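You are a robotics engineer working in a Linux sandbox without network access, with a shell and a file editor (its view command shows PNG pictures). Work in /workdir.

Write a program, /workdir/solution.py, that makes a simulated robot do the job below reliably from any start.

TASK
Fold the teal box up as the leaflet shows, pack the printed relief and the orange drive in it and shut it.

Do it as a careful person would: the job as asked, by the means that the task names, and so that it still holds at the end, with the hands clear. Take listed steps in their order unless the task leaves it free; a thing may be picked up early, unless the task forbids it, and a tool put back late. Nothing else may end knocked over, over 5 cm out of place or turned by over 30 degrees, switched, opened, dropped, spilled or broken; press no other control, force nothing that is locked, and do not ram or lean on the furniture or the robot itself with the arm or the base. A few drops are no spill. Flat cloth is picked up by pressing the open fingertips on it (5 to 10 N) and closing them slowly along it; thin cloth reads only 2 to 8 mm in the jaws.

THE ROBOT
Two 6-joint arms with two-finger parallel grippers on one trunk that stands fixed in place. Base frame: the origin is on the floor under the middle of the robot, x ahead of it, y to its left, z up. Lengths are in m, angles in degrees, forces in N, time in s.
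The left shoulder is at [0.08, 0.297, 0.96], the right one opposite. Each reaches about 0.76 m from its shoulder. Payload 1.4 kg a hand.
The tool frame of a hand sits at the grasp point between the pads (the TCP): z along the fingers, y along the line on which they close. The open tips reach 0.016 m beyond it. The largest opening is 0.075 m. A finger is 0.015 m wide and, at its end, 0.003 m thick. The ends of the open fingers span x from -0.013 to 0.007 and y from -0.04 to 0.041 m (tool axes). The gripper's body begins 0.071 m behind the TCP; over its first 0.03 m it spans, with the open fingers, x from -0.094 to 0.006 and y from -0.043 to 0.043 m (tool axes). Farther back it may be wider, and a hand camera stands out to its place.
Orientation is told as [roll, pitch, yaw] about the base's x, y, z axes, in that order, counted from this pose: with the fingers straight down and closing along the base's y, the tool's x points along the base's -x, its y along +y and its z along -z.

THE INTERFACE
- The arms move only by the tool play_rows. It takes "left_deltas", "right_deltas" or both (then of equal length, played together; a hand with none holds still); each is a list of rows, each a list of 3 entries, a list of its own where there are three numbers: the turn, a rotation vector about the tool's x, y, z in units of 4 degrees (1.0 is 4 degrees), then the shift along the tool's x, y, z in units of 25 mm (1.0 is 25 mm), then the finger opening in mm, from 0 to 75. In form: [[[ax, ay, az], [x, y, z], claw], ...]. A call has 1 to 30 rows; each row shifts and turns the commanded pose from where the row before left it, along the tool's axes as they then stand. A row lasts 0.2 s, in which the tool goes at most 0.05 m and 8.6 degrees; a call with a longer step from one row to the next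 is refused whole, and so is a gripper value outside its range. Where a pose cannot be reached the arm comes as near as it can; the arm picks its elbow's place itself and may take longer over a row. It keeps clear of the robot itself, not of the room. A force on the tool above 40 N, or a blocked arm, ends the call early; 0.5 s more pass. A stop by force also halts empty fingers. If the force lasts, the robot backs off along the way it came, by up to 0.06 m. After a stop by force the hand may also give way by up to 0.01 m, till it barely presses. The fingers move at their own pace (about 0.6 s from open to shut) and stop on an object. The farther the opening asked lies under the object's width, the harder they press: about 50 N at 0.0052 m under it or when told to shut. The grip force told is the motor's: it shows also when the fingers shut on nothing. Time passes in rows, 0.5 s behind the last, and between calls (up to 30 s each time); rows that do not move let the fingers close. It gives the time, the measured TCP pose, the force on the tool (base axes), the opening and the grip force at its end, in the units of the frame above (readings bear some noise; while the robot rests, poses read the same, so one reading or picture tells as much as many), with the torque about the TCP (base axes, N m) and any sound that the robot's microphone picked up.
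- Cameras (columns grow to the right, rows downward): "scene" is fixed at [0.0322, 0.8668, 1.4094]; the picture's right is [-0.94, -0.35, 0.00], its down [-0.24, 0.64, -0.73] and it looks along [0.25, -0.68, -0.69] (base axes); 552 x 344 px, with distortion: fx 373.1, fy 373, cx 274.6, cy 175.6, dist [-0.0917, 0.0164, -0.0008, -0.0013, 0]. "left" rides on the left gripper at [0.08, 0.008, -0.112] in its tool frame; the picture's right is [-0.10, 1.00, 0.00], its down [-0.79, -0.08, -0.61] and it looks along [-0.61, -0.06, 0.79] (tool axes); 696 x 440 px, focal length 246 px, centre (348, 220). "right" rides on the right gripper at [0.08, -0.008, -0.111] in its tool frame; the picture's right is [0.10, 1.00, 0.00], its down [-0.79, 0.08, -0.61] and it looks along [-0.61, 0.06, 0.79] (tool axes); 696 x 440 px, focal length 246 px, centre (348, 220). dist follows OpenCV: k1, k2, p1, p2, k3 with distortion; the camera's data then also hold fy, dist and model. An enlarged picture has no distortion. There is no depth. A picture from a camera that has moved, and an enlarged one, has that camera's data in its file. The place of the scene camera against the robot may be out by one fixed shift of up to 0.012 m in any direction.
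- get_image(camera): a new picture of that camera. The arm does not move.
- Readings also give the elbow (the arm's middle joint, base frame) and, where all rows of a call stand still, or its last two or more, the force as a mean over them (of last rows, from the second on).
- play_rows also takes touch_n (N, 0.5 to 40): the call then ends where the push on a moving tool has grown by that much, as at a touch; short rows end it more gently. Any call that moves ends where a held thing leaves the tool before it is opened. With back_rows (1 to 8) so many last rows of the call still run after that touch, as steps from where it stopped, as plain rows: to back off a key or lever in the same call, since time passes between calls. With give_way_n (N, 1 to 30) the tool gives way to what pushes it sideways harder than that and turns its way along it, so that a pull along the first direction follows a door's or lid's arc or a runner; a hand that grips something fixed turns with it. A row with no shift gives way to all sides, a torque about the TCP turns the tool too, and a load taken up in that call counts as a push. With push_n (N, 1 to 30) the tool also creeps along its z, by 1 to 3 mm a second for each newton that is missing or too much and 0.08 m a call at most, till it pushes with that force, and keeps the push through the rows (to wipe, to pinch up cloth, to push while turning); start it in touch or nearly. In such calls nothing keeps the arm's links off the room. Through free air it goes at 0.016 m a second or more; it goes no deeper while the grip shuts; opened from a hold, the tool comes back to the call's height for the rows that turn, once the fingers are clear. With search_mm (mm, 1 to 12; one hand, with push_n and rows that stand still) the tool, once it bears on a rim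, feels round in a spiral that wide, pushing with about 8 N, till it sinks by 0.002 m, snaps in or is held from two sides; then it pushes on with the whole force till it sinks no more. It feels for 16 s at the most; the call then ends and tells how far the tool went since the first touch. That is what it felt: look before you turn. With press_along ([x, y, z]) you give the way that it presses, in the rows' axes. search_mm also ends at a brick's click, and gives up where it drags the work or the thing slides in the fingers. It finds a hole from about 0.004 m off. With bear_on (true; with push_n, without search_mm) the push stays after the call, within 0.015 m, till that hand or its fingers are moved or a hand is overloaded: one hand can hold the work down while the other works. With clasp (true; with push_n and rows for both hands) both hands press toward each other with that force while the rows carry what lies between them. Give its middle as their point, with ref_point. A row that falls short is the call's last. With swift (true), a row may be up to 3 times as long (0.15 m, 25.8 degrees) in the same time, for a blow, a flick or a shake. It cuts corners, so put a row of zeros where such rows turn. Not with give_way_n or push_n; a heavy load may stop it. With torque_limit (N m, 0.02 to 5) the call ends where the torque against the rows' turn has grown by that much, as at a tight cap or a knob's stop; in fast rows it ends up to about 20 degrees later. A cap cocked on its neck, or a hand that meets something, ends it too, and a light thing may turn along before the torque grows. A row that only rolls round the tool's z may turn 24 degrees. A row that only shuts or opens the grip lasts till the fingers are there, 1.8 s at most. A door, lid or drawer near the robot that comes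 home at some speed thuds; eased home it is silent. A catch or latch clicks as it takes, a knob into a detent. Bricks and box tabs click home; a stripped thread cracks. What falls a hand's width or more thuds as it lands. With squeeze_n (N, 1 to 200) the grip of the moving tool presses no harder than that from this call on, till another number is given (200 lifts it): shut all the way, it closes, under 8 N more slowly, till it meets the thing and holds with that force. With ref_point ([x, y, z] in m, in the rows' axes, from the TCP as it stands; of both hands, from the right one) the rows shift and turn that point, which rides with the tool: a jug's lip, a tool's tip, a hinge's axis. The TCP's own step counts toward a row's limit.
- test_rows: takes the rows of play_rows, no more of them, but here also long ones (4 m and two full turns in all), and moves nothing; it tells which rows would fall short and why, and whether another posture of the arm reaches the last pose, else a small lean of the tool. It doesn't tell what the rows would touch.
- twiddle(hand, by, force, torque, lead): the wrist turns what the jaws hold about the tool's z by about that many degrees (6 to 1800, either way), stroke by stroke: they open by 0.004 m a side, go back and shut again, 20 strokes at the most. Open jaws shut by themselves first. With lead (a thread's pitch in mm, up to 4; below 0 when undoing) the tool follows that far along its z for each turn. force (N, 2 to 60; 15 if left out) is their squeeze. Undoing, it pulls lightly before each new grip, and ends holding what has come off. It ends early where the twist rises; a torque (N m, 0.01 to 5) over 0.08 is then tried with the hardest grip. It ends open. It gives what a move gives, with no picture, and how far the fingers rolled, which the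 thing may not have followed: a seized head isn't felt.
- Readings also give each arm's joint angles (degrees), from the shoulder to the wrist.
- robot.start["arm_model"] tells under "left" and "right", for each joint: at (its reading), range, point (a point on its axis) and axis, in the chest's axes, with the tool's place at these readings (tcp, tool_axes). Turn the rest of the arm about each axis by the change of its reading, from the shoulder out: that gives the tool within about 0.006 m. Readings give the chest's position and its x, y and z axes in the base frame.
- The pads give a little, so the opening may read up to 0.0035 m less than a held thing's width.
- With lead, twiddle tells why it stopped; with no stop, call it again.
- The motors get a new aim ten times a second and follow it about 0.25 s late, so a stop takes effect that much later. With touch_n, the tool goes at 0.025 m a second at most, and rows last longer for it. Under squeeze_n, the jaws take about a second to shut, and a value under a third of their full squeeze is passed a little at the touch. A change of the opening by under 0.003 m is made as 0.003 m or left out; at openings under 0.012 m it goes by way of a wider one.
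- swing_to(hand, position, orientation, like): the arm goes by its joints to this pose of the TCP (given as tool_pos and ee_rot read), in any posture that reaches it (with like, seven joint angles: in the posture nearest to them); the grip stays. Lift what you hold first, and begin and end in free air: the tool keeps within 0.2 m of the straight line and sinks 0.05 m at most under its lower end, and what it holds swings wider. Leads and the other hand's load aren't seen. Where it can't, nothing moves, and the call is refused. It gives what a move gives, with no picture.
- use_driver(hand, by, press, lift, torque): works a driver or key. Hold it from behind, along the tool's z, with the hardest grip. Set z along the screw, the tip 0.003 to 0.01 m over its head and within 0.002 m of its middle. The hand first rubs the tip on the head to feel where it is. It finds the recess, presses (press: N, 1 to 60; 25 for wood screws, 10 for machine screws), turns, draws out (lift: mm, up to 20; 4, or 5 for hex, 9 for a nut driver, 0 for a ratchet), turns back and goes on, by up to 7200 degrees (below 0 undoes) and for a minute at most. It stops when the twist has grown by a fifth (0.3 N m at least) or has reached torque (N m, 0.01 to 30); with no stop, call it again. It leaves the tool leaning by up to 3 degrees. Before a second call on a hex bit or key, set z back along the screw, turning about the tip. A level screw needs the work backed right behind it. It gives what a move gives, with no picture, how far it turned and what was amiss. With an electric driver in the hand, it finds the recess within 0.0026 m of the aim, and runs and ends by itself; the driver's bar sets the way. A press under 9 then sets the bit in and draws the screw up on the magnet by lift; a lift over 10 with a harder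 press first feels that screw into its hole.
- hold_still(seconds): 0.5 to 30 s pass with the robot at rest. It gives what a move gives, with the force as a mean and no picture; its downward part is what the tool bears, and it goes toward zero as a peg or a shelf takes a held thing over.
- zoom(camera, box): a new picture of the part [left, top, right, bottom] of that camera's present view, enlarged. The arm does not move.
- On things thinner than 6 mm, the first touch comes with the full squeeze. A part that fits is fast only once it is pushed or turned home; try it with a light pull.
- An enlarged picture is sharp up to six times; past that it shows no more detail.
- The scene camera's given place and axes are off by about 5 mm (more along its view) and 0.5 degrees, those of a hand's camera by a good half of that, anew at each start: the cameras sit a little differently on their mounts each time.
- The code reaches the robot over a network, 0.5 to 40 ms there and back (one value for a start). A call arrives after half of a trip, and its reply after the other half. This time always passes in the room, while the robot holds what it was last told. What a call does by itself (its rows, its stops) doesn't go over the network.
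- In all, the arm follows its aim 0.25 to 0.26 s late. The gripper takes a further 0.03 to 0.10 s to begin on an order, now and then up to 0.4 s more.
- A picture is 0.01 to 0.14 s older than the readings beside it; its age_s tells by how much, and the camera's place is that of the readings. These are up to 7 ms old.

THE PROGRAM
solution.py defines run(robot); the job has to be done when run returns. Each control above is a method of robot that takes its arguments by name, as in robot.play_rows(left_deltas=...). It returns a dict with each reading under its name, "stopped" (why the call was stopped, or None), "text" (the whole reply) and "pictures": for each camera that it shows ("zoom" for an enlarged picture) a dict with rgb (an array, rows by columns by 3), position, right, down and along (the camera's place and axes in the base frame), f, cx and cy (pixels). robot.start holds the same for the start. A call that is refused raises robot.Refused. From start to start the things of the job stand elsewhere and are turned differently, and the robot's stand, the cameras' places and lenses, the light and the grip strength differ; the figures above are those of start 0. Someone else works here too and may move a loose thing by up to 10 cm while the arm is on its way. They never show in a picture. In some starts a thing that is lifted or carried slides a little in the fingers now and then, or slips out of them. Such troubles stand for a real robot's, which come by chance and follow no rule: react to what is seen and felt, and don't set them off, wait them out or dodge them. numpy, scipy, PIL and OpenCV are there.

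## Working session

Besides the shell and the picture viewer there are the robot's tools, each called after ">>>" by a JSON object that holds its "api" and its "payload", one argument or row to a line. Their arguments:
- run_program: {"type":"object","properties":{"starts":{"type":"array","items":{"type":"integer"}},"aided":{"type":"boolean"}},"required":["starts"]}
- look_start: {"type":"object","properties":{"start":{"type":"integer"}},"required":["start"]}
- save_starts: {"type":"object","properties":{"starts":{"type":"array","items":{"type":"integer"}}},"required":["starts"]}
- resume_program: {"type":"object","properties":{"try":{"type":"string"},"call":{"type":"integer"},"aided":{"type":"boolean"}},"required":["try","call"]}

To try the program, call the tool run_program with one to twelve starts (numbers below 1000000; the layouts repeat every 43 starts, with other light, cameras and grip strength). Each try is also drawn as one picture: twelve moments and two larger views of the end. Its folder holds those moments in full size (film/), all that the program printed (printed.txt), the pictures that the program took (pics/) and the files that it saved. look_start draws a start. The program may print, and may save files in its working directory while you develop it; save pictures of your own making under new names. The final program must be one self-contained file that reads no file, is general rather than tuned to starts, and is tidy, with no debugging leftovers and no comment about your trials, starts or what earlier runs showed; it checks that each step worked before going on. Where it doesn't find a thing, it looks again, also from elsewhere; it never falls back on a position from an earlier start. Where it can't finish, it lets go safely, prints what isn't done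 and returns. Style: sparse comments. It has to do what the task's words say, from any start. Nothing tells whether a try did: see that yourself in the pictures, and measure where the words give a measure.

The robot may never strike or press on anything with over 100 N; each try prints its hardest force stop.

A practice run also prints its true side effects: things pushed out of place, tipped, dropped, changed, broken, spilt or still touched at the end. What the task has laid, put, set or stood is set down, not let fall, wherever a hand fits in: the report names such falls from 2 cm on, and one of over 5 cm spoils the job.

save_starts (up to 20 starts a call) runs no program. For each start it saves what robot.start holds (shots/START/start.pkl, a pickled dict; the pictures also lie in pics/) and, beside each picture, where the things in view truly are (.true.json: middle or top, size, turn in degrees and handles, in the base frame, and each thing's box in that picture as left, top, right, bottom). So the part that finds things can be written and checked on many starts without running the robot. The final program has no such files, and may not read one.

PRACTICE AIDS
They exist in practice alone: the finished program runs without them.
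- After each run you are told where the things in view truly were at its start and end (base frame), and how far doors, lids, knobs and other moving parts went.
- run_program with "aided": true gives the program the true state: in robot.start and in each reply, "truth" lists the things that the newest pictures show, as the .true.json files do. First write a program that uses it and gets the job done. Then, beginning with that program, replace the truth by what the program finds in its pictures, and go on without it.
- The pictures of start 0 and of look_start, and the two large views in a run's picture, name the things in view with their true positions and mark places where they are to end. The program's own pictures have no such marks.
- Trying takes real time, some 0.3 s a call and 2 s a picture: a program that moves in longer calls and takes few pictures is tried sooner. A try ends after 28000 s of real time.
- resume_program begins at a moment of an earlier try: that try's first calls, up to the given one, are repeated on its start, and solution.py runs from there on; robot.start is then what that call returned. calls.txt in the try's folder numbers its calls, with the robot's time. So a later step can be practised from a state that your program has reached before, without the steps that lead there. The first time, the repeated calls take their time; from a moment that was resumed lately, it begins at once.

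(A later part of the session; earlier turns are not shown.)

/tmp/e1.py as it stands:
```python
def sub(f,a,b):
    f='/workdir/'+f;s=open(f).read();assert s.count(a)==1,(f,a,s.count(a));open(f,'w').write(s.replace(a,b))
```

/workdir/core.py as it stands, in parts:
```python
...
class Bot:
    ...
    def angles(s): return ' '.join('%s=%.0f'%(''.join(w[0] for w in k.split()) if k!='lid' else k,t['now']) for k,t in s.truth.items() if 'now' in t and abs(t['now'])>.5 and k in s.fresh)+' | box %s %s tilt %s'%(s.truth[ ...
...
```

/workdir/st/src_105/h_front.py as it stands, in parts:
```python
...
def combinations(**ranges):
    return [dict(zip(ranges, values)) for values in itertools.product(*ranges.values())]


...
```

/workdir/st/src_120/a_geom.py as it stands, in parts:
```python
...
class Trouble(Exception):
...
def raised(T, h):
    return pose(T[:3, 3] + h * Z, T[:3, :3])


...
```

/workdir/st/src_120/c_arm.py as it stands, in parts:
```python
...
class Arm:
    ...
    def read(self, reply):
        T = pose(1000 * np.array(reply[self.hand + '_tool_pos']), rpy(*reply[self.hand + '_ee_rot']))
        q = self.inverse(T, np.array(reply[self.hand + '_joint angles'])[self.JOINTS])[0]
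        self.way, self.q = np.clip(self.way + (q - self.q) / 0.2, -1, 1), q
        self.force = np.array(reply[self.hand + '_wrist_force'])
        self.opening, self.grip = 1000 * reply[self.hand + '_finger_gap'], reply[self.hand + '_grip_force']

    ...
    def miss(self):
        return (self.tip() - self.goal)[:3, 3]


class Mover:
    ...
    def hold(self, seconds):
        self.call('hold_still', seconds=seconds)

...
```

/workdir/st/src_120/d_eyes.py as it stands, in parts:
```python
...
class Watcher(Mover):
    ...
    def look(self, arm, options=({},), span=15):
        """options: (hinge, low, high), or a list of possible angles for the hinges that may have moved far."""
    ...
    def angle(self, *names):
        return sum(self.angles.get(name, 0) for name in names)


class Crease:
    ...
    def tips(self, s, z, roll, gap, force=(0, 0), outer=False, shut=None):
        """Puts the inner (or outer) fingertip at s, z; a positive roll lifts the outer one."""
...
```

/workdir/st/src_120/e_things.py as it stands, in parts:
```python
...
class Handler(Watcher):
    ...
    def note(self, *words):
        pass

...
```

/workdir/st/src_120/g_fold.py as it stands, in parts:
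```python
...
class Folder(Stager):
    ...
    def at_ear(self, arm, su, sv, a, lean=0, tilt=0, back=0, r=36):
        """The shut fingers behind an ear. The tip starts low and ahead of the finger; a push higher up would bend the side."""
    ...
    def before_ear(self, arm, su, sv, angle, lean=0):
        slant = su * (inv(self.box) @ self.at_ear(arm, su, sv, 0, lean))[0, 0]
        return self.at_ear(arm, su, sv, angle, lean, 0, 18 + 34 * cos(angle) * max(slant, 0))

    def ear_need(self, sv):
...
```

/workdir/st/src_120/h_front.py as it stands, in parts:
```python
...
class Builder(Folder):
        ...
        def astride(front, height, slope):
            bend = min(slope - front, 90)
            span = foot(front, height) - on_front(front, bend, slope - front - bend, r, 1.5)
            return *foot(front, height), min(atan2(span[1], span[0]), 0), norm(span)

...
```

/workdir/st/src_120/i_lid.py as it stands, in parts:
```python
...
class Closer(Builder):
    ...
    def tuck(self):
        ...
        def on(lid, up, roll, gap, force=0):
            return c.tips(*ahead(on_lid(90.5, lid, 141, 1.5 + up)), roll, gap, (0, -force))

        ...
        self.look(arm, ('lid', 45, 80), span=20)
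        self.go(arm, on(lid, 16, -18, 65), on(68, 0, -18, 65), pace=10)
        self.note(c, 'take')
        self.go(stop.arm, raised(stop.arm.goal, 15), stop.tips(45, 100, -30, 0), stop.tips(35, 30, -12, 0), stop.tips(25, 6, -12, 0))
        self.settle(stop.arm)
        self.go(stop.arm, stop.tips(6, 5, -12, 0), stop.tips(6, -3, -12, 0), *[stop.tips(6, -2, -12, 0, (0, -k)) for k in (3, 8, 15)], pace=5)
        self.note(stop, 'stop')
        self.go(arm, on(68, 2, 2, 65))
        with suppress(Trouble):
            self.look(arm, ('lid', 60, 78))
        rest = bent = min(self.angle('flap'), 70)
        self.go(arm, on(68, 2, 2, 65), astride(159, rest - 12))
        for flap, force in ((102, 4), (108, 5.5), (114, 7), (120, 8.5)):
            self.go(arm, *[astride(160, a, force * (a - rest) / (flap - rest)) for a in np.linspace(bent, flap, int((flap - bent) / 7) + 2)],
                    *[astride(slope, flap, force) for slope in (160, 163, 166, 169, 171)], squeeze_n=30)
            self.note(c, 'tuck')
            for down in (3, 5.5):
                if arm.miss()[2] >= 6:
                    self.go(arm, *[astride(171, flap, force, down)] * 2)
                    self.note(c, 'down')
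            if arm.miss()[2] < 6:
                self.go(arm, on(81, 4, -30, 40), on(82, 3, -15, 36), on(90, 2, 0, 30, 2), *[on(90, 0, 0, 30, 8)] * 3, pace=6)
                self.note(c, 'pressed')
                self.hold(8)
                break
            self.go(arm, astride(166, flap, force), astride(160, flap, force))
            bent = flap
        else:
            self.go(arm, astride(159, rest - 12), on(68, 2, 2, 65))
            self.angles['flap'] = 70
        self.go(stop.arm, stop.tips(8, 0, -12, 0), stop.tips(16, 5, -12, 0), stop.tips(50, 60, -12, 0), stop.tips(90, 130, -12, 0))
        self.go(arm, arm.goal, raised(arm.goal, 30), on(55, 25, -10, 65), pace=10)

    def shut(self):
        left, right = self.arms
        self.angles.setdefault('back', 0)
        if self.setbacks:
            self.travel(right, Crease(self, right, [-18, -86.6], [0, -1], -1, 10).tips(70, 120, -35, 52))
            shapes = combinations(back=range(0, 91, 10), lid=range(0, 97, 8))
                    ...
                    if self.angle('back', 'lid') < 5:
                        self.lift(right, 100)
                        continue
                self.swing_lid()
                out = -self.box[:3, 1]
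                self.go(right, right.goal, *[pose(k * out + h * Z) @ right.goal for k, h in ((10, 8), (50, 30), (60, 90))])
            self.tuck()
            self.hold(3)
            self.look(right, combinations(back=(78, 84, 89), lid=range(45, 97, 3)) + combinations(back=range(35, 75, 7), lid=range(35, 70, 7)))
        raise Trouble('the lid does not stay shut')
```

```bash
cd /workdir; cat > /tmp/p.py <<'E'
exec(open('/tmp/e1.py').read())
s=open('/workdir/src/i_lid.py').read()
a=s.index("        with suppress(Trouble):\n            self.look(arm, ('lid', 60, 78))");b=s.index("        self.go(stop.arm, stop.tips(8, 0, -12, 0)")
s=s[:a]+'''        with suppress(Trouble):
            self.look(arm, ('lid', 60, 82))
        rest = bent = min(self.angle('flap'), 70)
        slope = 167 if self.angle('back', 'lid') > 165 else 160
        self.go(arm, on(68, 2, 2, 65), astride(slope - 1, rest - 12))
        for flap, force in ((102, 4), (108, 5.5), (114, 7), (120, 8.5)):
            bends = np.linspace(bent, flap, int((flap - bent) / 7) + 2)
            self.go(arm, *[astride(slope, a, force * (a - rest) / (flap - rest)) for a in bends],
                    *[astride(k, flap, force) for k in np.linspace(slope, 171, 5)], astride(171, flap, force, 1.5), squeeze_n=30)
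            self.note(c, 'tuck')
            for down in (3.5, 5.5):
                if arm.miss()[2] >= 4:
                    self.go(arm, *[astride(171, flap, force, down)] * 2)
                    self.note(c, 'down')
            if arm.miss()[2] >= 6:
                slope, bent = 160, flap
                self.go(arm, astride(166, flap, force), astride(160, flap, force))
                continue
            self.go(arm, on(81, 4, -30, 40), on(82, 3, -15, 36), on(90, 2, 0, 30, 2), *[on(90, 0, 0, 30, 8)] * 3, pace=6)
            self.note(c, 'pressed')
            if arm.miss()[2] < 18:
                self.hold(8)
                break
            # The flap has sprung back onto the front wall.
            slope, bent = 167, rest
            self.go(arm, on(78, 4, 0, 40), on(76, 2, 0, 65), astride(slope, rest - 12))
        else:
            self.go(arm, astride(slope - 1, rest - 12), on(68, 2, 2, 65))
            self.angles['flap'] = 70
'''+s[b:]
a=s.index("            self.look(right, combinations(back=(78, 84, 89)");b=s.index("        raise Trouble('the lid does not stay shut')")
s=s[:a]+'''            flap = [self.angle('flap')]
            self.look(right, combinations(back=[87], lid=(93, 88, 81), flap=[87]) + combinations(back=(78, 84, 89), lid=range(45, 79, 3), flap=flap)
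                      + combinations(back=range(35, 75, 7), lid=range(35, 70, 7), flap=flap))
'''+s[b:]
open('/workdir/src/i_lid.py','w').write(s)
sub('src/g_fold.py','''        return self.at_ear(arm, su, sv, angle, lean, 0, 18 + 34 * cos(angle) * max(slant, 0))
''','''        sprawl = 30 * max(cos(self.angle('side+' if su > 0 else 'side-')), 0)
        T = self.at_ear(arm, su, sv, angle, lean, 0, 18 + cos(angle) * max(34 * slant, sprawl))
        return raised(T, max(TABLE + 8 - T[2, 3], 0))
''')
E
python3 /tmp/p.py; cat src/e_things.py src/f_stage.py src/h_front.py
```

```text
from d_eyes import *


class Handler(Watcher):
    """Finds, shifts and carries the things to pack."""

    def __init__(self, robot):
        super().__init__(robot)
        self.things = [Thing('relief', (118, 52, 16), 0.76), Thing('drive', (95, 52, 18), 0.6)]

    def note(self, *words):
        pass

    def lift(self, arm, height, gap=None):
        self.go(arm, aim(arm.goal, gap), raised(arm.goal, max(TABLE + height - arm.goal[2, 3], 1)))

    def lookouts(self):
        spots = ((330, -210, 0, 0), (400, -130, 22, -35), (390, -260, 22, 35), (290, -60, -6, 0), (290, -340, -6, 0),
                 (370, 60, 15, 0), (470, -200, 30, 0))
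        return [self.facing(self.right, np.array([x, y, TABLE + 200]), lean, turn) for x, y, lean, turn in spots]

    def spy(self, thing, pic, eye, share=0.9):
        """Looks for the thing in one picture; true if it was seen clearly."""
        x, y = Ground.GRID[..., 0], Ground.GRID[..., 1]
        found = thing.find(pic, eye, (x > self.ground.edge) & (y > self.ground.end) & (x < 820) & (self.ground.field > -30))
        self.note(None, thing, found)
        if not found:
            return False
        quality, seen, P = found
        sure = quality > thing.good - 0.04 * self.setbacks and seen > share
        if sure or thing.pose is None or quality * seen > thing.belief:
            inside = self.angle('front') > 80 and np.abs(apply(inv(self.box), P[:3, 3])[:2]).max() < 80
            thing.pose, thing.belief = raised(P, 3 * inside), 1 if sure else quality * seen
        return sure and norm((P - eye)[:3, 3]) < 520

    def search(self, things):
        arm, missing = self.right, list(things)
        self.lift(arm, 150, 75)
        for T in self.lookouts():
            if missing:
                self.travel(arm, T, 75)
                pic = self.picture(arm)
                missing = [thing for thing in missing if not self.spy(thing, pic, arm.eye())]
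        for thing in missing:
            if thing.pose is None:
                raise Trouble('the %s is not to be seen' % thing.name)

    def survey(self):
        """Maps the table and finds the things on it."""
        for T in self.lookouts()[:2]:
            self.travel(self.right, T, 75)
            self.picture(self.right)
        views, self.views = [(pic, arm.eye(q)) for pic, arm, q in self.views], []
        self.ground = Ground(views, self.box)
        self.search([thing for thing in self.things if not any(self.spy(thing, *view) for view in views[:-3:-1])])
        self.ground.chart(self.things)

    def locate(self, thing):
        """Takes a close look at the thing, and searches for it if it has gone."""
        arm = self.right
        for attempt in range(3):
            p = thing.pose[:3, 3]
            out = unit((p - arm.pivots[0]) * [1, 1, 0])
            views = [self.facing(arm, p - back * out + 130 * Z, lean, 25 * attempt)
                     for back, lean in ((0, 0), (-30, -8), (40, 12), (90, 25), (140, 35), (200, 40))]
            self.lift(arm, 110, 75)
            self.travel(arm, next((T for T in views if arm.margin(T) > 5), views[-1]), 75)
            if self.spy(thing, self.picture(arm), arm.eye(), 0.75):
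                return
            thing.pose = None
            self.search([thing])
        raise Trouble('the %s is not to be made out' % thing.name)

    def card(self, B=None):
        return apply(self.box if B is None else B, CARD.place(CARD.frames(self.angles), slice(None, None, 3)))

    def others(self, thing):
        return np.vstack([apply(other.pose, other.points) for other in self.things if other is not thing])

    def fits(self, thing, T, gap):
        """Whether the right hand has room at this pose."""
        arm, card = self.right, self.card()
        near = np.vstack([self.others(thing), card[card[:, 2] > TABLE + 8]])
        hand = apply(T, np.vstack(arm.shape(gap) + [[80, 0, -128]]))
        room = self.ground.room(hand) - min(self.ground.room(apply(thing.pose, thing.corners)), 8)
        return arm.clearance(T, gap, near) > 2 and room > 0 and hand[-1, 2] > TABLE + 45

    def grip(self, P, lean):
        return P @ pose([4 * sin(lean), 0, 6.5 + 4 * sin(lean)], rpy(0, -lean, 0))

    def grips(self, P, lean):
        """The reachable ones of the two ways to hold a thing across its width."""
        options = [self.grip(P @ pose(R=rot(Z, turn)), lean) for turn in (0, 180)]
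        return [T for T in options if self.right.margin(T, raised(T, 65), T @ pose(-60 * Z)) > 7]

    def carry(self, thing, targets, leans, height):
        """Brings the thing to the first target that can be reached. None if there is none."""
        picks = [(lean, T, gap) for gap in (75, 63) for lean in leans for T in self.grips(thing.pose, lean) if self.fits(thing, T, gap)]
        plan = next(((*pick, G) for Q in targets for pick in picks for G in self.grips(Q, pick[0]) if self.fits(thing, G, 52)), None)
        if plan is None:
            return None
        lean, T, gap, G = plan
        if self.take(thing, T, gap, lean):
            self.bring(G, lean, height)
            thing.pose = G @ inv(self.grip(np.eye(4), lean))
            self.put(G)
        return True

    def take(self, thing, T, gap, lean):
        arm, before = self.right, thing.pose
        self.travel(arm, raised(T @ pose(-60 * Z), 35), 75)
        self.go(arm, T @ pose(-60 * Z))
        if not thing.boxed():
            if not self.spy(thing, self.picture(arm), arm.eye(), 0.55):
                return False
            along, across, yaw = flat(inv(before) @ thing.pose)
            if abs(along) > 25 or abs(across) > 15 or abs(wrap(yaw, 180)) > 15:
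                return False
            T = before @ pose(across * Y, rot(Z, wrap(yaw, 180))) @ inv(before) @ T
        self.go(arm, aim(T @ pose(-32 * Z), gap))
        self.settle(arm)
        self.go(arm, T, T, pace=7)
        if arm.miss()[2] < 6:
            self.go(arm, aim(T, 55), *[aim(T, 40)] * 5, squeeze_n=40)
            if 45 < arm.opening < 56:
                self.held = T, lean
                return True
        self.go(arm, *[aim(T, gap)] * 3, T @ pose(-60 * Z))
        return False

    def bring(self, G, lean, height):
        """Carries the held thing level and low to above G."""
        arm, tilt = self.right, rpy(0, -lean, 0)
        self.go(arm, raised(arm.goal, max(G[2, 3] + height - arm.goal[2, 3], 1)), pace=15)
        way = [pose([*P[:2, 3], G[2, 3] + height], rot(Z, atan2(-P[0, 1], P[1, 1])) @ tilt) for P in self.route(arm, raised(G, height))]
        self.go(arm, *way, pace=25)
        self.settle(arm)
        if not 45 < arm.opening < 56:
            raise Trouble('a thing slipped from the fingers')

    def put(self, G):
        arm = self.right
        self.go(arm, raised(G, 12), pace=10)
        if arm.miss()[2] > 9:
            raise Trouble('a thing met something on its way down')
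        self.go(arm, raised(G, -3), raised(G, -3), pace=4)
        self.held = None
        self.go(arm, *[aim(raised(G, -1), 58)] * 4, raised(G, 25), pace=8)
        self.go(arm, raised(G, 70), aim(raised(G, 100), 75))

    def slide(self, arm, path, gap, press):
        """Presses on something with the fingertips and takes it along."""
        T, G = path[0], path[-1]
        self.travel(arm, raised(T, 75), gap)
        self.go(arm, raised(T, 10))
        self.settle(arm, 3)
        self.go(arm, raised(T, -3), aim(T, gap, -press * Z), pace=4)
        before, lead = arm.tip(), np.zeros(3)

        def toward(P, way):
            return aim(P, gap, 0.33 * press * way / max(norm(way), 3) - press * Z)

        def short():
            return (G - T - arm.tip() + before)[:3, 3] * [1, 1, 0]

        self.go(arm, toward(T, (path[1] - T)[:3, 3]), *[toward(B, (B - A)[:3, 3]) for A, B in zip(path, path[1:])])
        for _ in range(3):
            if norm(short()) > 4:
                lead += 0.7 * short()
                self.go(arm, toward(pose(lead) @ G, short()))
        G = pose(-short()) @ G
        self.go(arm, aim(G, gap, -press * Z), G, raised(G, 110))

    def pull(self, thing, targets):
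        """Slides a thing that can't be gripped where it lies."""
        arm, P = self.right, thing.pose

        def swept(Q):
            return min(thing.distance(pose(p, P[:3, :3]), self.others(thing)) for p in np.linspace(P, Q, 12)[2:, :3, 3])

        for Q in sorted(targets[:40], key=lambda Q: swept(Q) < 3)[:4]:
            for lean, turn in ((0, 0), (20, 0), (32, 90), (32, -90), (45, 90), (45, -90), (56, 90), (56, -90)):
                T = self.facing(arm, P[:3, 3] + (thing.size[2] + 2 * sin(lean)) * Z, lean, turn)
                steps = np.linspace(0, 1, int(norm((Q - P)[:3, 3]) / 12) + 2)
                path = [self.facing(arm, T[:3, 3] + t * (Q - P)[:3, 3], lean, turn) for t in steps]
                if arm.margin(*[aim(K, 0, -7 * Z) for K in (T, path[-1])], raised(T, 75)) > 6 and self.fits(thing, T, 0):
                    self.slide(arm, path, 0, 7)
                    thing.pose = pose(Q[:3, 3], P[:3, :3])
                    return
        raise Trouble('the %s is out of reach' % thing.name)

    def in_way(self, thing, P, boxes, spare=0):
        """Whether a thing at P would hinder the box on its way through these poses, or the work at the last."""
        u, v, _ = np.abs(apply(inv(boxes[-1]), apply(P, thing.points))).T - spare
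        if self.angle('front') < 80 and ((u < 138) & (v < 200) | (u < 55) & (v < 238)).any():
            return True
        gaps = [thing.distance(P, self.card(B)) for B in boxes]
        return min(gaps) < (spare or min(gaps[0], 3) - 4)

    def shelves(self, thing, boxes):
        """Free places on the table from which the thing can be packed, the handiest first."""
        places = sorted(corners(range(310, 520, 20), range(-400, -40, 20), (90, 50, 130)),
                        key=lambda p: norm((p - [400, -190, 90]) * [1, 1, 0.7]))
        found, others = [], self.others(thing)
        for Q in (planar(*p) for p in places):
            P = apply(Q, thing.corners)
            if (min(self.ground.room(P) - 15, self.ground.support(P), thing.distance(Q, others) - 18) > 12
                    and not self.in_way(thing, Q, boxes, 12) and self.grips(Q, 30)):
                found.append(Q)
            if len(found) == 25:
                break
        return found

    def shift_aside(self, thing, boxes):
        targets = self.shelves(thing, boxes)
        if not targets:
            raise Trouble('there is no room for the %s' % thing.name)
        if not self.carry(thing, targets, (10, 0, 20, 30, 38), 58 if self.angles else 36):
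            self.pull(thing, targets)
        self.locate(thing)

    def clear(self, boxes):
        for thing in sorted(self.things, key=lambda thing: thing.pose[0, 3]):
            if not thing.boxed() and self.in_way(thing, thing.pose, boxes):
                self.park(self.left)
                self.locate(thing)
                for _ in range(4):
                    if self.in_way(thing, thing.pose, boxes):
                        self.shift_aside(thing, boxes)
from e_things import *


class Stager(Handler):
    """Slides the box to where a step can be done. A need: a hand, its key poses, where it lands and where it presses."""

    def need(self, arm, way, spots=((0, 0, 0),), pressed=(0, 0, 0)):
        return arm, [moved(inv(self.box), point) for point in way], spots, [pressed]

    def slacks(self, B, needs):
        x, y, yaw = flat(B)
        yield min(32 - abs(y - 140), 3 * (12 - abs(yaw)))
        yield min(self.ground.room(self.card(B)) - 4, self.ground.support(apply(B, corners((-60,), (-87, 130), (0,)))))
        for _, _, spots, pressed in needs:
            yield min(self.ground.room(apply(B, spots)), self.ground.support(apply(B, pressed)) - 16)
        for arm, way, _, _ in needs:
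            for point in way:
                yield arm.margin(moved(B, point))

    def best_place(self, needs):
        best = (-np.inf, None)
        places = corners(range(330, 450, 10), (140, 122, 158), (0, 4, -4, 8, -8))
        for B in (planar(*p) for p in sorted(places, key=lambda p: norm((p - [381, 140, 0]) * [1, 2.5, 9]))):
            least = np.inf
            for slack in self.slacks(B, needs):
                least = min(least, slack)
                if least <= best[0] + 1:
                    break
            else:
                best = (least, B)
            if best[0] >= 12:
                break
        return best

    def suits(self, need):
        return min(self.slacks(self.box, [need])) > 0

    def stage(self, *needs, within=None):
        """Meets the first need, and if it can the later ones too."""
        if not within and self.suits(needs[0]):
            return
        for count in sorted({len(needs), min(len(needs), 2), 1}, reverse=True):
            slack, goal = self.best_place(needs[:count])
            if slack > 6:
                break
        for _ in range(8):
            if abs(wrap(flat(goal)[2] - flat(self.box)[2])) > 60:
                self.drag(goal)
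        for attempt in range(8):
            off = flat(goal) - flat(self.box)
            near = np.abs([off[0], off[1] / 2, 3 * wrap(off[2])]).max() < (within or 20) + 2 * attempt
            if near and min(self.slacks(self.box, needs[:count])) > min(slack - 5, 0) - attempt / 2:
                return
            self.drag(goal)
        raise Trouble('the box does not slide into place')

    def holds(self):
        """Ways to take the box along: a pose of the left hand, and how hard it presses (not at all where it grips a side)."""
        sides = [(s, self.angle('side+' if s > 0 else 'side-')) for s in sorted((1, -1), key=lambda s: s * self.box[0, 0])]
        for (s, angle), lean, flip in itertools.product(sides, (0, 15, 30), (-1, 1)):
            if angle > 70:
                c = Crease(self, self.left, [81.5 * s, 20], [s, 0], flip, lean)
                yield c.tips(*(26 * ray(angle) - 1.5 * ray(angle - 90)), angle - 90, 3)[0], 0
            elif angle < 3:
                # Where the panels' corners meet, the table resists a twist least.
                yield self.box @ pose([77 * s, 108.5, 3], rpy(0, -lean, 90 + 90 * flip)), 19
        for lean, v in itertools.product((0, 12, 24, 36, 48), (0, 180, 240)):
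            yield self.facing(self.left, apply(self.box, [0, v, 3]), lean), 11

    def drag(self, goal):
        """Slides the box toward the goal. Pressing fingertips slip a little in a turn, so they turn farther."""
        arm, hub = self.left, np.array([0, 108.0, 3])
        turn = wrap(flat(goal)[2] - flat(self.box)[2])
        start, end = apply(self.box, hub), apply(goal, hub)
        if abs(turn) > 60:
            turn, end = self.turnabout(start, end, turn)
        steps = np.linspace(0, 1, int(max(norm(end - start) / 12, abs(turn) / 5)) + 2)
        boxes = [planar(*(start + t * (end - start))[:2], flat(self.box)[2] + t * turn) @ pose(-hub[1] * Y) for t in steps]
        self.clear(boxes[::len(boxes) // 10 + 1] + [boxes[-1], goal])
        self.lift(self.right, 120)
        self.park(self.right)
        for T, press in self.holds():
            path = [B @ inv(self.box) @ T for B in boxes]
            path = [pose(P[:3, 3], rot(Z, 0.3 * t * turn * (press > 0)) @ P[:3, :3]) for t, P in zip(steps, path)]
            if press and self.ground.support(np.array(path)[:, :3, 3]) < 15:
                continue
            if arm.margin(*[aim(P, 0, -press * Z) for P in path[::len(path) // 6 + 1] + path[-1:]], raised(T, 75)) > 6:
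                self.lift(arm, 90)
                if press:
                    self.slide(arm, path, 75, press)
                else:
                    self.tow(arm, path)
                self.box = boxes[-1]
                self.overlook(120 if abs(turn) > 10 else 25)
                return
        raise Trouble('the box is out of reach')

    def tow(self, arm, path):
        T, G = path[0], path[-1]
        self.travel(arm, raised(T, 75), 30)
        self.go(arm, raised(T, 26))
        self.settle(arm)
        self.go(arm, T, *[aim(T, 0)] * 4, *path, pace=13, squeeze_n=20)
        self.settle(arm)
        self.go(arm, *[aim(G, 30)] * 3, raised(G, 30), raised(G, 90))

    def turnabout(self, start, end, turn):
        """A box that lies the wrong way round first goes where it has room, then its lid swings past the far side."""
        hubs = corners(range(460, 290, -10), (end[1], end[1] - 20, end[1] + 20), (TABLE + 3,))
        hub = max(hubs, key=lambda p: min(self.ground.room(p[None]) - 240, 3 * (self.ground.support(p[None]) - 70), 10)
                  - abs(p[0] - max(end[0], self.ground.edge + 130)) / 20)
        return 0 if norm(hub - start) > 40 and abs(turn) > 140 else min(turn % 360 - 40, 55), hub
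from g_fold import *


def on_front(front, top, inner, r, off=0):
    """A point of the inner wall, r from its hinge, across the front crease."""
    return [0, 1.5] + 42.9 * ray(front) + 6.8 * ray(front + top) + r * ray(front + top + inner) + off * ray(front + top + inner - 90)


class Builder(Folder):
    """Raises the front wall and rolls the inner wall over the ears."""

    def front_need(self, lean=12):
        c = Crease(self, self.right, [0, -86.6], [0, -1], -1, lean)
        way = [c.tips(-45, 72, -45, 70), c.tips(-7, 10, 0, 10, (0, -20)), c.tips(-7, 80, 0, 0), c.tips(30, 130, -45, 70)]
        return self.need(c.arm, way, corners((-15, 15), (-190,), (0,)))

    def chains(self, least):
        """The shapes that the front wall may have taken, the locked one last."""
        open_ones = combinations(front=range(least, 80, 6), top=(40, 55, 70, 85), inner=(5, 25, 45))
        return open_ones + combinations(front=(90,), top=(83,), inner=(96,))

    def raise_front(self):
        """Bends the front wall, with the creased inner wall standing on it, until it stays half up."""
        c, late = Crease(self, self.left, [-12, -86.6], [0, -1], -1), 0
        for _ in range(9):
            front, top = self.angle('front'), self.angle('top')
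            if front > min(45 + 2 * self.setbacks, 50) - 1.5 * late:
                return
            # The outer finger has to come down clear of the leaning inner wall.
            length = 42.9 + 6.8 * cos(top)
            d = np.clip(69 - max(length * cos(front), on_front(front, top, self.angle('inner'), 43, 3)[0]), 5, 36)
            self.go(c.arm, c.tips(-d, 90, 0, 75))
            self.pinch(c, d, length, front, 96, 6, 28 if front < 27 else min(21 + 2 * late, 28))
            late += front > 35
            self.go(c.arm, raised(c.arm.goal, 80), c.tips(-30, 100, 0, 75))
            self.look(c.arm, combinations(front=range(0, 66, 3), top=(top - 8, top, top + 8)))
        raise Trouble('the front wall does not stay up')

    def anchor(self, c):
        """The outer fingertip lies against the upright wall, which tells where the box is."""
        self.box, c.lead = self.box @ pose((c.where()[1, 0] - 1.5) * c.way), np.zeros(2)

    def work_to(self, c, s, z, *how, within=1.5):
        """Takes the outer tip to a place on the wall, leading the command until it arrives."""
        for _ in range(4):
            self.go(c.arm, c.tips(*([s, z] + c.lead), *how, outer=True), pace=5)
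            miss = c.where()[1] - [s, z]
            if abs(miss[0]) < within and miss[1] < 5:
                break
            c.lead = np.clip(c.lead - [1.2, 0.8] * miss, [-12, -9], [12, 0])

    def roll_over(self, c, r=31):
        """The outer finger stands the wall up, the inner one brings the inner wall down over the ears."""
        arm, front, curl = c.arm, self.angle('front'), self.angle('top', 'inner')

        def foot(front, height):
            return [0, 1.5] + height * ray(front) + 1.5 * ray(front - 90)

        def astride(front, height, slope):
            bend = min(slope - front, 90)
            span = foot(front, height) - on_front(front, bend, slope - front - bend, r, 1.5)
            return *foot(front, height), min(atan2(span[1], span[0]), 0), norm(span)

        self.clicks, start = 0, foot(front, 26) + [5, -5]
        roll, gap = (-45, 70) if curl > 90 else (-55, 75)
        self.go(arm, *[c.tips(*(start + back * ray(90 + roll)), roll, gap, outer=True) for back in (85, 14)])
        self.settle(arm, 2.5)
        self.go(arm, c.tips(*start, roll, gap, outer=True),
                *[c.tips(*foot(a, 26), roll, gap, (a - front) / 7 * ray(a + 90), outer=True) for a in np.linspace(front, 80, 4)],
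                *[c.tips(-4, 26, roll, gap, (-6.5, 0), outer=True)] * 3, pace=6, squeeze_n=35)
        self.note(c, 'up')
        if c.where()[1, 1] > 38 or abs(c.where()[1, 0]) > 14:
            raise Trouble('the front wall does not stand up')
        self.anchor(c)
        for height, slope, force in ((26, min(78 + curl, 175), (-6, 0)), (24, 170, (-3, -3)), (20, 185, (-1, -6)), (16, 200, (-1, -7)),
                                     (13, 215, (-1, -7)), (8, 228, (-1, -6))):
            if slope >= min(78 + curl, 175):
                self.work_to(c, *astride(87, height, slope), force)
                self.note(c, slope)

    def clamp(self, c):
        """Closes the jaws low down on both walls. Rolling the hand lifts the tabs over the floor toward their slots."""
        arm = c.arm

        def low(roll, gap, shut=None, press=2):
            return c.tips(1.5 + c.lead[0], 3.5, roll, gap, (0, -press), outer=True, shut=shut)

        self.work_to(c, 1.5, 3, 0, 31, (0, -5), within=2.5)
        self.note(c, 'low')
        if arm.opening > 39 or c.where()[1, 1] > 16:
            raise Trouble('the inner wall does not come down')
        self.go(arm, *[low(0, gap, gap - 2) for gap in (27, 23, 19, 15, 12, 10)], *[low(0, 10, 0)] * 3, squeeze_n=55)
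        self.note(c, 'clamp')
        for _ in range(4):
            if arm.opening > 11.5:
                self.go(arm, *[low(roll, arm.opening, 0) for roll in (-4, -8, -12, -12)])
                self.note(c, 'lift')
            if arm.opening > 11.5:
                gap = arm.opening + 3.5
                self.go(arm, *[low(roll, gap, None, 5) for roll in (-12, -12, -6, 0, 1, 1)], *[low(0, gap - 5, 0)] * 5)
                self.note(c, 'again')
        self.anchor(c)
        if self.clicks < 2:
            self.go(arm, *[low(0, 10, 0, press) for press in (2, 2, 6, 10, 14, 14, 14)], squeeze_n=14)
            self.note(c, 'eased')
        self.go(arm, c.tips(-8, 4, 0, arm.opening), *[c.tips(-18, 6, 0, 30)] * 3, c.tips(-18, 70, 0, 30))

    def seat(self, arm, u):
        """Presses on the wall's top, so that the tabs click into their slots."""
        self.pin(arm, u, -82, 20, 8, height=45)
        self.note(None, 'seat %s' % apply(inv(self.box), arm.tip()[:3, 3]))
        self.lift(arm, 85)

    def fold_front(self):
        arm = self.right
        self.lift(arm, 120)
        self.park(arm)
        if 'front' in self.angles:
            self.travel(self.left, Crease(self, self.left, [-12, -86.6], [0, -1], -1).tips(-30, 110, 0, 75))
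            self.look(self.left, self.chains(0))
        if self.angles.setdefault('front', 0) < 10:
            self.angles['top'] = self.angle('top') + self.angles.pop('inner', 0)
            self.raise_flap('top', 79, 76, 145, 3)
        self.raise_front()
        self.stage(self.front_need())
        lean = next((k for k in (0, 6, 12) if arm.margin(*[moved(self.box, p) for p in self.front_need(k)[1]]) > 10), 18)
        c, seats = Crease(self, arm, [0, -86.6], [0, -1], -1, lean), [-40, 40, 0]
        self.pin(self.left, 0, 70, 19, 18, 24, 3)
        self.travel(arm, c.tips(85, 95, -35, 52))
        self.look(arm)
        for _ in range(7):
            if self.angle('front') < 80:
                self.roll_over(c)
                self.clamp(c)
                self.angles.update({'front ear+': 90, 'front ear-': 90, 'side+': 88, 'side-': 88})
            else:
                self.seat(arm, seats.pop())
            self.go(arm, c.tips(20, 100, -20, 52))
            self.look(arm, self.chains(36))
            if self.angle('front') > 80:
                self.angles.update(front=89.5, top=83, inner=96)
                if self.clicks >= 2 or not seats:
                    self.lift(self.left, 100)
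                    return
        raise Trouble('the front wall does not lock')
```

```bash
cd /workdir; cat src/a_geom.py; sed -n '1,/def scan/p' src/b_vision.py; cat src/b_world.py; cat st/limit.py; cat chk.sh mall.sh
```

```text
"""Folds the teal mailer, packs the relief and the drive, and shuts it. Lengths are in mm."""
import itertools
import re
from contextlib import suppress

import cv2
import numpy as np
from numpy.linalg import inv, norm
from scipy.ndimage import map_coordinates
from scipy.optimize import least_squares
from scipy.spatial.transform import Rotation

TABLE = 740.0
X, Y, Z = np.eye(3)


class Trouble(Exception):
    pass


def sin(a):
    return np.sin(np.radians(a))


def cos(a):
    return np.cos(np.radians(a))


def atan2(y, x):
    return np.degrees(np.arctan2(y, x))


def ray(a):
    return np.array([cos(a), sin(a)])


def wrap(a, period=360):
    return (a + period / 2) % period - period / 2


def unit(v):
    return np.asarray(v, float) / norm(v)


def rot(axis, a):
    x, y, z = axis
    K = np.array([[0, -z, y], [z, 0, -x], [-y, x, 0]])
    return np.eye(3) + sin(a) * K + (1 - cos(a)) * K @ K


def rotvec(R):
    return Rotation.from_matrix(R).as_rotvec(degrees=True)


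def pose(p=(0, 0, 0), R=np.eye(3)):
    T = np.eye(4)
    T[:3, :3], T[:3, 3] = R, p
    return T


def shift(x):
    return pose(x[:3], Rotation.from_rotvec(x[3:], degrees=True).as_matrix())


def unshift(T):
    return np.r_[T[:3, 3], rotvec(T[:3, :3])]


def apply(T, P):
    return np.asarray(P, float) @ T[:3, :3].T + T[:3, 3]


def mix(A, B, t):
    turn = shift(np.r_[0, 0, 0, t * rotvec(A[:3, :3].T @ B[:3, :3])])[:3, :3]
    return pose(A[:3, 3] + t * (B[:3, 3] - A[:3, 3]), A[:3, :3] @ turn)


def planar(x, y, yaw):
    return pose([x, y, TABLE], rot(Z, yaw))


def flat(T):
    return np.array([T[0, 3], T[1, 3], atan2(T[1, 0], T[0, 0])])


def raised(T, h):
    return pose(T[:3, 3] + h * Z, T[:3, :3])


def rpy(r, p, y):
    return rot(Z, y) @ rot(Y, p) @ rot(X, r) @ np.diag([-1.0, 1, -1])


def frame(z, x):
    y = unit(np.cross(z, x))
    return np.c_[np.cross(y, unit(z)), y, unit(z)]


def sample(image, px, fill=0.0):
    return map_coordinates(image, [px[..., 1], px[..., 0]], order=1, cval=fill)


def combinations(**ranges):
    return [dict(zip(ranges, values)) for values in itertools.product(*ranges.values())]
from a_geom import *


class Picture:
    """An undistorted picture with its colour classes. Pixels count from the first pixel's middle."""

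    def __init__(self, data):
        self.f = np.array([data['f'], data.get('fy', data['f'])])
        self.c = np.array([data['cx'], data['cy']]) - 0.5
        rgb = np.ascontiguousarray(data['rgb'])
        if data.get('dist') is not None:
            K = np.array([[self.f[0], 0, self.c[0]], [0, self.f[1], self.c[1]], [0, 0, 1]])
            rgb = cv2.undistort(rgb, K, np.array(data['dist'], float))
        axes = np.array([data['right'], data['down'], data['along']]).T
        self.T = pose(1000 * np.array(data['position']), Rotation.from_matrix(axes).as_matrix())
        self.rgb, self.shown = rgb, np.ones(rgb.shape[:2], 'f4')
        r, g, b = cv2.split(cv2.GaussianBlur(rgb.astype('f4'), (0, 0), 0.5))
        self.level = 0.5 * (g + b) - 0.72 * r
        self.teal = np.clip((np.minimum(g, 1.25 * b) - r) / (g + r + 20) / 0.16 - 0.45, 0, 1)
        grey = (self.teal < 0.5) & (r - b < 0.12 * (r + b) + 6) & (r < 105)
        robot = cv2.morphologyEx(grey.astype('u1'), cv2.MORPH_OPEN, np.ones((5, 5), 'u1'))
        self.clear = 1 - cv2.dilate(robot, np.ones((3, 3), 'u1')).astype('f4')
        self.sort()

    def sort(self):
        """Tells wood and orange from the rest, by their tint against the table's."""
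        r, g, b = cv2.split(cv2.GaussianBlur(self.rgb.astype('f4'), (0, 0), 0.8) + 6)
        red, yellow = np.log(r / g), np.log(g / b)
        likely = (red > 0.02) & (red < 0.42) & (yellow > 0.27) & (yellow < 0.75) & (g > 45)
        if likely.any():
            red, yellow, g = red - np.median(red[likely]), yellow - np.median(yellow[likely]), g / np.median(g[likely])
        self.orange = ((red > 0.25) & (yellow > 0.08) | (red > 0.05) & (yellow > 0.3)) & (g > 0.15)
        self.wood = (red > -0.22) & (red + yellow > -0.27) & (yellow > -0.22) & (g > 0.27) & ~self.orange

    def outline(self, T, P):
        return cv2.convexHull(np.clip(self.project(T, P), -3000, 3000).astype('f4'))[:, 0]

    def hide(self, T, P, rim=5):
        cv2.fillConvexPoly(self.shown, self.outline(T, P).astype('i4'), 0)
        cv2.polylines(self.shown, [self.outline(T, P).astype('i4')], True, 0, 2 * rim)

    def project(self, T, P):
        Q = (P - T[:3, 3]) @ T[:3, :3]
        return Q[..., :2] / np.maximum(Q[..., 2:], 1) * self.f + self.c

    def rays(self, T, px):
        d = (np.asarray(px, float) - self.c) / self.f
        return np.concatenate([d, np.ones_like(d[..., :1])], -1) @ T[:3, :3].T

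    def lift(self, T, px, z):
        d = self.rays(T, px)
        return T[:3, 3] + d * (z - T[2, 3]) / np.minimum(d[..., 2:], -1e-3)

    def inside(self, px, margin=3):
        return ((px > margin) & (px < np.array(self.teal.shape[::-1]) - 1 - margin)).all(-1)


def both(half):
    return half + [(-u, v) for u, v in half[::-1]]


def blank():
    """Panels in the box's frame (u to the right, v to the lid): parent, hinge, its way out, outlines."""
    panels = {
        'base': (None, (0, 0), (0, 1), [both([(81.5, -86.6), (81.5, 86.7)])]),
        'front': ('base', (0, -86.6), (0, -1), [both([(82.2, -129.5), (82.2, -86.6)])]),
        'top': ('front', (0, -129.5), (0, -1), [both([(78.4, -136.3), (78.4, -129.5)])]),
        'inner': ('top', (0, -136.3), (0, -1), [both([(75.4, -176.6), (78.2, -136.3)])] + [
            [(s * u, v) for u, v in ((27.5, -176.6), (29, -179.5), (60, -179.5), (61.5, -176.6))] for s in (1, -1)]),
        'back': ('base', (0, 86.7), (0, 1), [both([(81, 86.7), (81, 129.7)])]),
        'lid': ('back', (0, 129.7), (0, 1), [both([(77.1, 129.7), (77.1, 292.5)])]),
        'flap': ('lid', (0, 292.5), (0, 1), [both([(71, 292.5), (60, 324.5)])])}
    for s, k in ((1, '+'), (-1, '-')):
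        for name, parent, (u, v), (du, dv), outline in (
                ('side', 'base', (81.5, 0), (1, 0), [(81.5, -83.2), (123.3, -83.2), (123.3, 83.2), (81.5, 83.2)]),
                ('front ear', 'side' + k, (0, -83.2), (0, -1),
                 [(84, -83.2), (121.6, -83.2), (121.6, -121), (112, -138.4), (84, -138.4)]),
                ('back ear', 'side' + k, (0, 83.2), (0, 1),
                 [(84, 83.2), (121.6, 83.2), (121.6, 113), (112, 132.4), (84, 132.4)]),
                ('wing', 'lid', (77.1, 0), (1, 0),
                 [(77.1, 135), (86, 138), (97, 148), (105, 160), (110.6, 172), (110.6, 270), (77.1, 283)])):
            panels[name + k] = (parent, (s * u, v), (s * du, dv), [[(s * a, b) for a, b in outline]])
    return panels


class Card:
    """The mailer as convex plates on hinges."""
    PANELS = blank()
    NAMES = list(PANELS)

    def __init__(self):
        plates = [(i, np.array(o, float)) for i, p in enumerate(self.PANELS.values()) for o in p[3]]
        self.owner = np.array([i for i, _ in plates])
        self.planes = np.tile([0, 0, 1, -1e3], (len(plates), 9, 1))
        self.cut = np.zeros((len(plates), 9), bool)
        edges = []
        for j, (i, o) in enumerate(plates):
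            self.planes[j, :2] = [0, 0, 1, -3], [0, 0, -1, 0]
            for k, (a, b) in enumerate(zip(o, np.roll(o, -1, 0)), 2):
                t = unit(b - a)
                n = np.array([t[1], -t[0]])
                n *= np.sign(n @ (a - o.mean(0)))
                self.planes[j, k] = [*n, 0, -n @ a]
                beyond = tuple((a + b) / 2 + 0.3 * n)
                self.cut[j, k] = all(cv2.pointPolygonTest(p.astype('f4'), beyond, False) < 0 for _, p in plates)
                edges += [(*(a + t * d), z, *t, 0, i, self.cut[j, k])
                          for d in np.arange(3, norm(b - a) - 2, 4) for z in (0, 3)]
        edges = np.array(edges)
        self.points, self.along = edges[:, :3], edges[:, 3:6]
        self.panel, self.sharp = edges[:, 6].astype(int), edges[:, 7] > 0

    def outlines(self, angles):
        return [apply(F, np.c_[outline, np.zeros(len(outline))])
                for F, panel in zip(self.frames(angles), self.PANELS.values()) for outline in panel[3]]

    def frames(self, angles):
        out = {None: np.eye(4)}
        for name, (parent, at, way, _) in self.PANELS.items():
            R, p = rot((way[1], -way[0], 0), angles.get(name, 0)), np.array([*at, 1.5])
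            out[name] = out[parent] @ pose(p - R @ p, R)
        return np.array([out[name] for name in self.NAMES])

    def branch(self, names):
        """Tells which panels move with these hinges."""
        moved = set(names)
        for name, panel in self.PANELS.items():
            if panel[0] in moved:
                moved.add(name)
        return np.array([name in moved for name in self.NAMES])

    def place(self, F, index):
        G = F[self.panel[index]]
        return np.einsum('nij,nj->ni', G[:, :3, :3], self.points[index]) + G[:, :3, 3]

    def cast(self, F, eye, rays, panels=None):
        """Depth of the first hit along each ray, and whether a teal face shows there."""
        depth, teal = np.full(len(rays), np.inf, 'f4'), np.zeros(len(rays), bool)
        rays = rays.T.astype('f4')
        for planes, cut, i in zip(self.planes, self.cut, self.owner):
            if panels is None or panels[i]:
                planes = planes @ inv(F[i])
                slope = planes[:, :3].astype('f4') @ rays + np.float32(1e-9)
                t = -(planes @ np.r_[eye, 1]).astype('f4')[:, None] / slope
                enter = np.where(slope < 0, t, -1)
                near = enter.max(0)
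                hit = (near > 0) & (near < np.where(slope > 0, t, np.inf).min(0)) & (near < depth)
                depth[hit], teal[hit] = near[hit], ~cut[enter[:, hit].argmax(0)]
        return depth, teal

    def contour(self, pic, T, F):
        """The edge points where teal should end in the picture, and the normals out of the teal."""
        P = self.place(F, slice(None))
        px = pic.project(T, P)
        index = np.where(pic.inside(px) & ((P - T[:3, 3]) @ T[:3, 2] > 30))[0]
        px = px[index]
        along = np.einsum('nij,nj->ni', F[self.panel[index], :3, :3], self.along[index])
        t = pic.project(T, P[index] + along) - px
        n = t[:, ::-1] * [1, -1] / (norm(t, axis=1)[:, None] + 1e-9)
        probes = px + np.array([-2, -0.12, 0.12, 2])[:, None, None] * n
        teal = self.cast(F, T[:3, 3], pic.rays(T, probes).reshape(-1, 3))[1].reshape(4, -1)
        keep = (teal[0] == teal[1]) & (teal[1] != teal[2]) & (teal[2] == teal[3])
        return index[keep], px[keep], (n * np.where(teal[1], 1, -1)[:, None])[keep]

    def slide(self, pic, T, angles, unsure, span):
        """Coarse search for the box's place on the table."""
        F = self.frames(angles)
        index, _, n = self.contour(pic, T, F)
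        use = np.where(~self.branch(unsure)[self.panel[index]])[0]
        use = use[::len(use) // 220 + 1]
        P, n = self.place(F, index[use]), n[use]
        coarse = max(span / 40, 1)
        teal, n = cv2.GaussianBlur(pic.teal, (0, 0), 1.3 * coarse ** 1.5), 2.2 * coarse ** 1.5 * n
        steps = np.arange(-span, span + 0.1, 2.5 * coarse)
        grid = np.stack(np.meshgrid(steps, steps, [0.0]), -1).reshape(-1, 1, 3)
        best = (-np.inf, T)
        for yaw in steps[len(steps) // 2 % 2::2] / 4:
            px = pic.project(T, P @ rot(Z, yaw).T + grid)
            step = sample(teal, px - n) - sample(teal, px + n)
            score = (step * sample(pic.clear, px + n)).sum(1) - 0.02 * (norm(grid[:, 0], axis=1) + 3 * abs(yaw))
            if score.max() > best[0]:
                best = (score.max(), inv(pose(grid[score.argmax(), 0], rot(Z, yaw))) @ T)
        return best[1]

    def scan(self, pic, T, angles, options):
from b_vision import *


def corners(xs, ys, zs):
    return np.array([(x, y, z) for x in xs for y in ys for z in zs], float)


class Ground:
    """A plan of the table: its near edge, its right end, and how much room there is at each place."""
    CELL, CORNER = 5.0, np.array([50, -700])
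    GRID = np.dstack([*(CORNER[:, None, None] + CELL * np.mgrid[:180, :290]), np.full((180, 290), TABLE)])

    def __init__(self, views, box):
        seen = wood = 0
        for pic, T in views:
            px = pic.project(T, self.GRID)
            near = 1 / (1 + (norm(self.GRID - T[:3, 3], axis=2) / 350) ** 4)
            seen, wood = seen + near * sample(pic.shown, px), wood + near * sample(pic.shown * pic.wood, px)
        card = np.zeros(self.GRID.shape[:2], 'u1')
        for outline in CARD.outlines({}):
            cv2.fillConvexPoly(card, np.int32(self.cells(apply(box, outline)) + 0.5), 1)
        wood, known = wood > 0.55 * seen + 1e-3, (seen > 1e-2) & (card == 0)
        x, y = self.GRID[..., 0], self.GRID[..., 1]

        def begin(region, axis):
            share = (wood & region).sum(axis) / ((known & region).sum(axis) + 5)
            return np.argmax(np.convolve(share > 0.6, np.ones(10), 'valid') > 9)

        self.edge = x[begin((y > -250) & (y < 450), 1), 0]
        self.end = y[0, begin((x > self.edge + 30) & (x < self.edge + 220), 0)]
        self.taken = np.uint8(~wood & (cv2.dilate(card, np.ones((3, 3), 'u1')) == 0) & (x > self.edge + 120) & (y > self.end + 30))
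        self.chart([])

    def chart(self, things):
        """What is large, and neither table nor one of the things, is in the way."""
        for thing in things:
            cv2.fillConvexPoly(self.taken, cv2.convexHull(np.int32(self.cells(apply(thing.pose, thing.corners)) + 0.5)), 0)
        disc = cv2.getStructuringElement(cv2.MORPH_ELLIPSE, (19, 19))
        blocked = cv2.dilate(cv2.morphologyEx(self.taken, cv2.MORPH_OPEN, disc), np.ones((7, 7), 'u1')) & self.taken
        self.field = self.CELL * (cv2.distanceTransform(1 - blocked, cv2.DIST_L2, 5) - cv2.distanceTransform(blocked, cv2.DIST_L2, 5))

    def cells(self, P):
        return ((np.asarray(P)[..., :2] - self.CORNER) / self.CELL)[..., ::-1]

    def room(self, P):
        """Distance to the leaflet, which leans away."""
        return (sample(self.field, self.cells(P), 200) + 0.4 * (P[:, 2] - TABLE)).min()

    def support(self, P):
        return (P[:, :2] - [self.edge, self.end]).min()


class Thing:
    """A block-shaped thing to pack. Its pose has x along its length; `good` is the quality of a match that can be trusted."""

    def __init__(self, name, size, good):
        self.name, self.size, self.good, self.pose, self.belief = name, size, good, None, 0
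        length, width, height = size
        self.corners = corners((-length / 2, length / 2), (-width / 2, width / 2), (0, height))
        self.points = corners(np.linspace(-0.5, 0.5, 13) * length, np.linspace(-0.5, 0.5, 7) * width, (0, height + 5))

    def boxed(self):
        return self.pose[2, 3] > TABLE + 1

    def distance(self, T, P):
        return (np.abs(apply(inv(T), P)[:, :2]) - np.array(self.size[:2]) / 2).max(1).min()

    def evidence(self, pic):
        own = pic.orange
        if self.name == 'drive':
            count, labels = cv2.connectedComponents(own.astype('u1'))
            filled = np.zeros(own.shape, 'u1')
            for k in np.where(np.bincount(labels.ravel()) > 40)[0][1:]:
                cv2.fillConvexPoly(filled, cv2.convexHull(np.argwhere(labels == k)[:, ::-1].astype('i4')), 1)
            own = own | (filled > 0) & ~pic.wood & (pic.teal < 0.5)
        else:
            own = ~(pic.wood | pic.orange | (pic.teal > 0.5))
        return (2 * own.astype('f4') - 1) * pic.shown

    def candidates(self, pic, T, evidence, allowed):
        plan = sample(evidence, pic.project(T, Ground.GRID + self.size[2] / 2 * Z)).astype('f4')
        yaws, scores = np.arange(0, 180, 15), []
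        for yaw in yaws:
            shape = np.zeros((41, 41), 'u1')
            px = (self.corners @ rot(Z, yaw).T)[:, 1::-1] / Ground.CELL + 20
            cv2.fillConvexPoly(shape, cv2.convexHull(np.int32(16 * px)), 1, shift=4)
            pattern = 2 * shape.astype('f4') - cv2.dilate(shape, np.ones((7, 7), 'u1'))
            scores.append(cv2.filter2D(plan, -1, pattern) / np.abs(pattern).sum())
        best = np.max(scores, 0) * allowed
        for _ in range(4):
            i, j = np.unravel_index(best.argmax(), best.shape)
            if best[i, j] > 0.3:
                yield np.r_[Ground.GRID[i, j, :2], yaws[np.argmax(scores, 0)[i, j]]]
                best[max(i - 10, 0):i + 11, max(j - 10, 0):j + 11] = 0

    def find(self, pic, T, allowed, floor=0):
        """The best match of the thing's silhouette: its quality, the share of it in view, and its pose."""
        evidence, found = self.evidence(pic), []

        def cover(p, grow=1.0):
            px = pic.outline(T, apply(raised(planar(*p), floor), self.corners * [(1 + grow) / 2, grow, 1]))
            low = np.clip(px.min(0), 0, 2000).astype(int)
            part = evidence[low[1]:max(int(px[:, 1].max()) + 2, 0), low[0]:max(int(px[:, 0].max()) + 2, 0)]
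            mask = np.zeros(part.shape, 'u1')
            if part.size:
                cv2.fillConvexPoly(mask, np.int32(16 * (px - low)), 1, shift=4)
            return np.array([part[mask > 0].sum(), np.abs(part[mask > 0]).sum(), cv2.contourArea(px)])

        for p in self.candidates(pic, T, evidence, allowed):
            for step in (6, 6, 4, 4, 2, 2, 1, 1):
                p = max((p + step * d for d in corners(*[(0, -1, 1)] * 3)), key=lambda q: cover(q)[0])
            inner, ring = cover(p), cover(p, 1.5) - cover(p, 1.15)
            quality = (inner[0] / (inner[1] + 1) - ring[0] / (ring[1] + 1)) / 2
            if inner[1] > max(0.5 * inner[2], 120):
                found.append((quality, min(inner[1] / inner[2], 1), raised(planar(*p), floor)))
        return max((f for f in found if f[0] > 0.6), key=lambda f: f[0], default=None)
import sys; sys.path.insert(0,'/workdir')
from dev import *
class Quit(Exception): pass
old=Dev.recover;count=[];call=Dev.call
def quit(s):
    count.append(1)
    if len(count)>4: raise Quit()
    old(s)
def timed(s,*a,**k):
    if s.clock>1900: raise Quit()
    return call(s,*a,**k)
def run(robot):
    Dev.recover=quit;Dev.call=timed
    try: Dev(robot).work()
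    except Quit: both('QUIT')
python3 mock2.py ${1:-13} $2 2>&1| grep -E "Error|Refused|^time|Trouble|Stopped|line [0-9]+, in|not done" | tail -8
for s in ${@:-$(seq 0 31)}; do echo $s; done | OMP_NUM_THREADS=1 OPENBLAS_NUM_THREADS=1 xargs -P2 -I{} sh -c 'timeout 250 python3 mock2.py {} > mk/{}.txt 2>&1'
for s in ${@:-$(seq 0 31)}; do echo "$s: drag $(grep -c '>> drag' mk/$s.txt) take $(grep -c '>> take' mk/$s.txt) pull $(grep -c '>> pull' mk/$s.txt) $(grep -E 'Error|Trouble|Not done' mk/$s.txt | sort -u | cut -c1-60| tr '\n' '|') $(grep '^time' mk/$s.txt | sed 's/np.int64//g; s/[(),:{}'"'"']//g' | cut -c1-230)"; done
```

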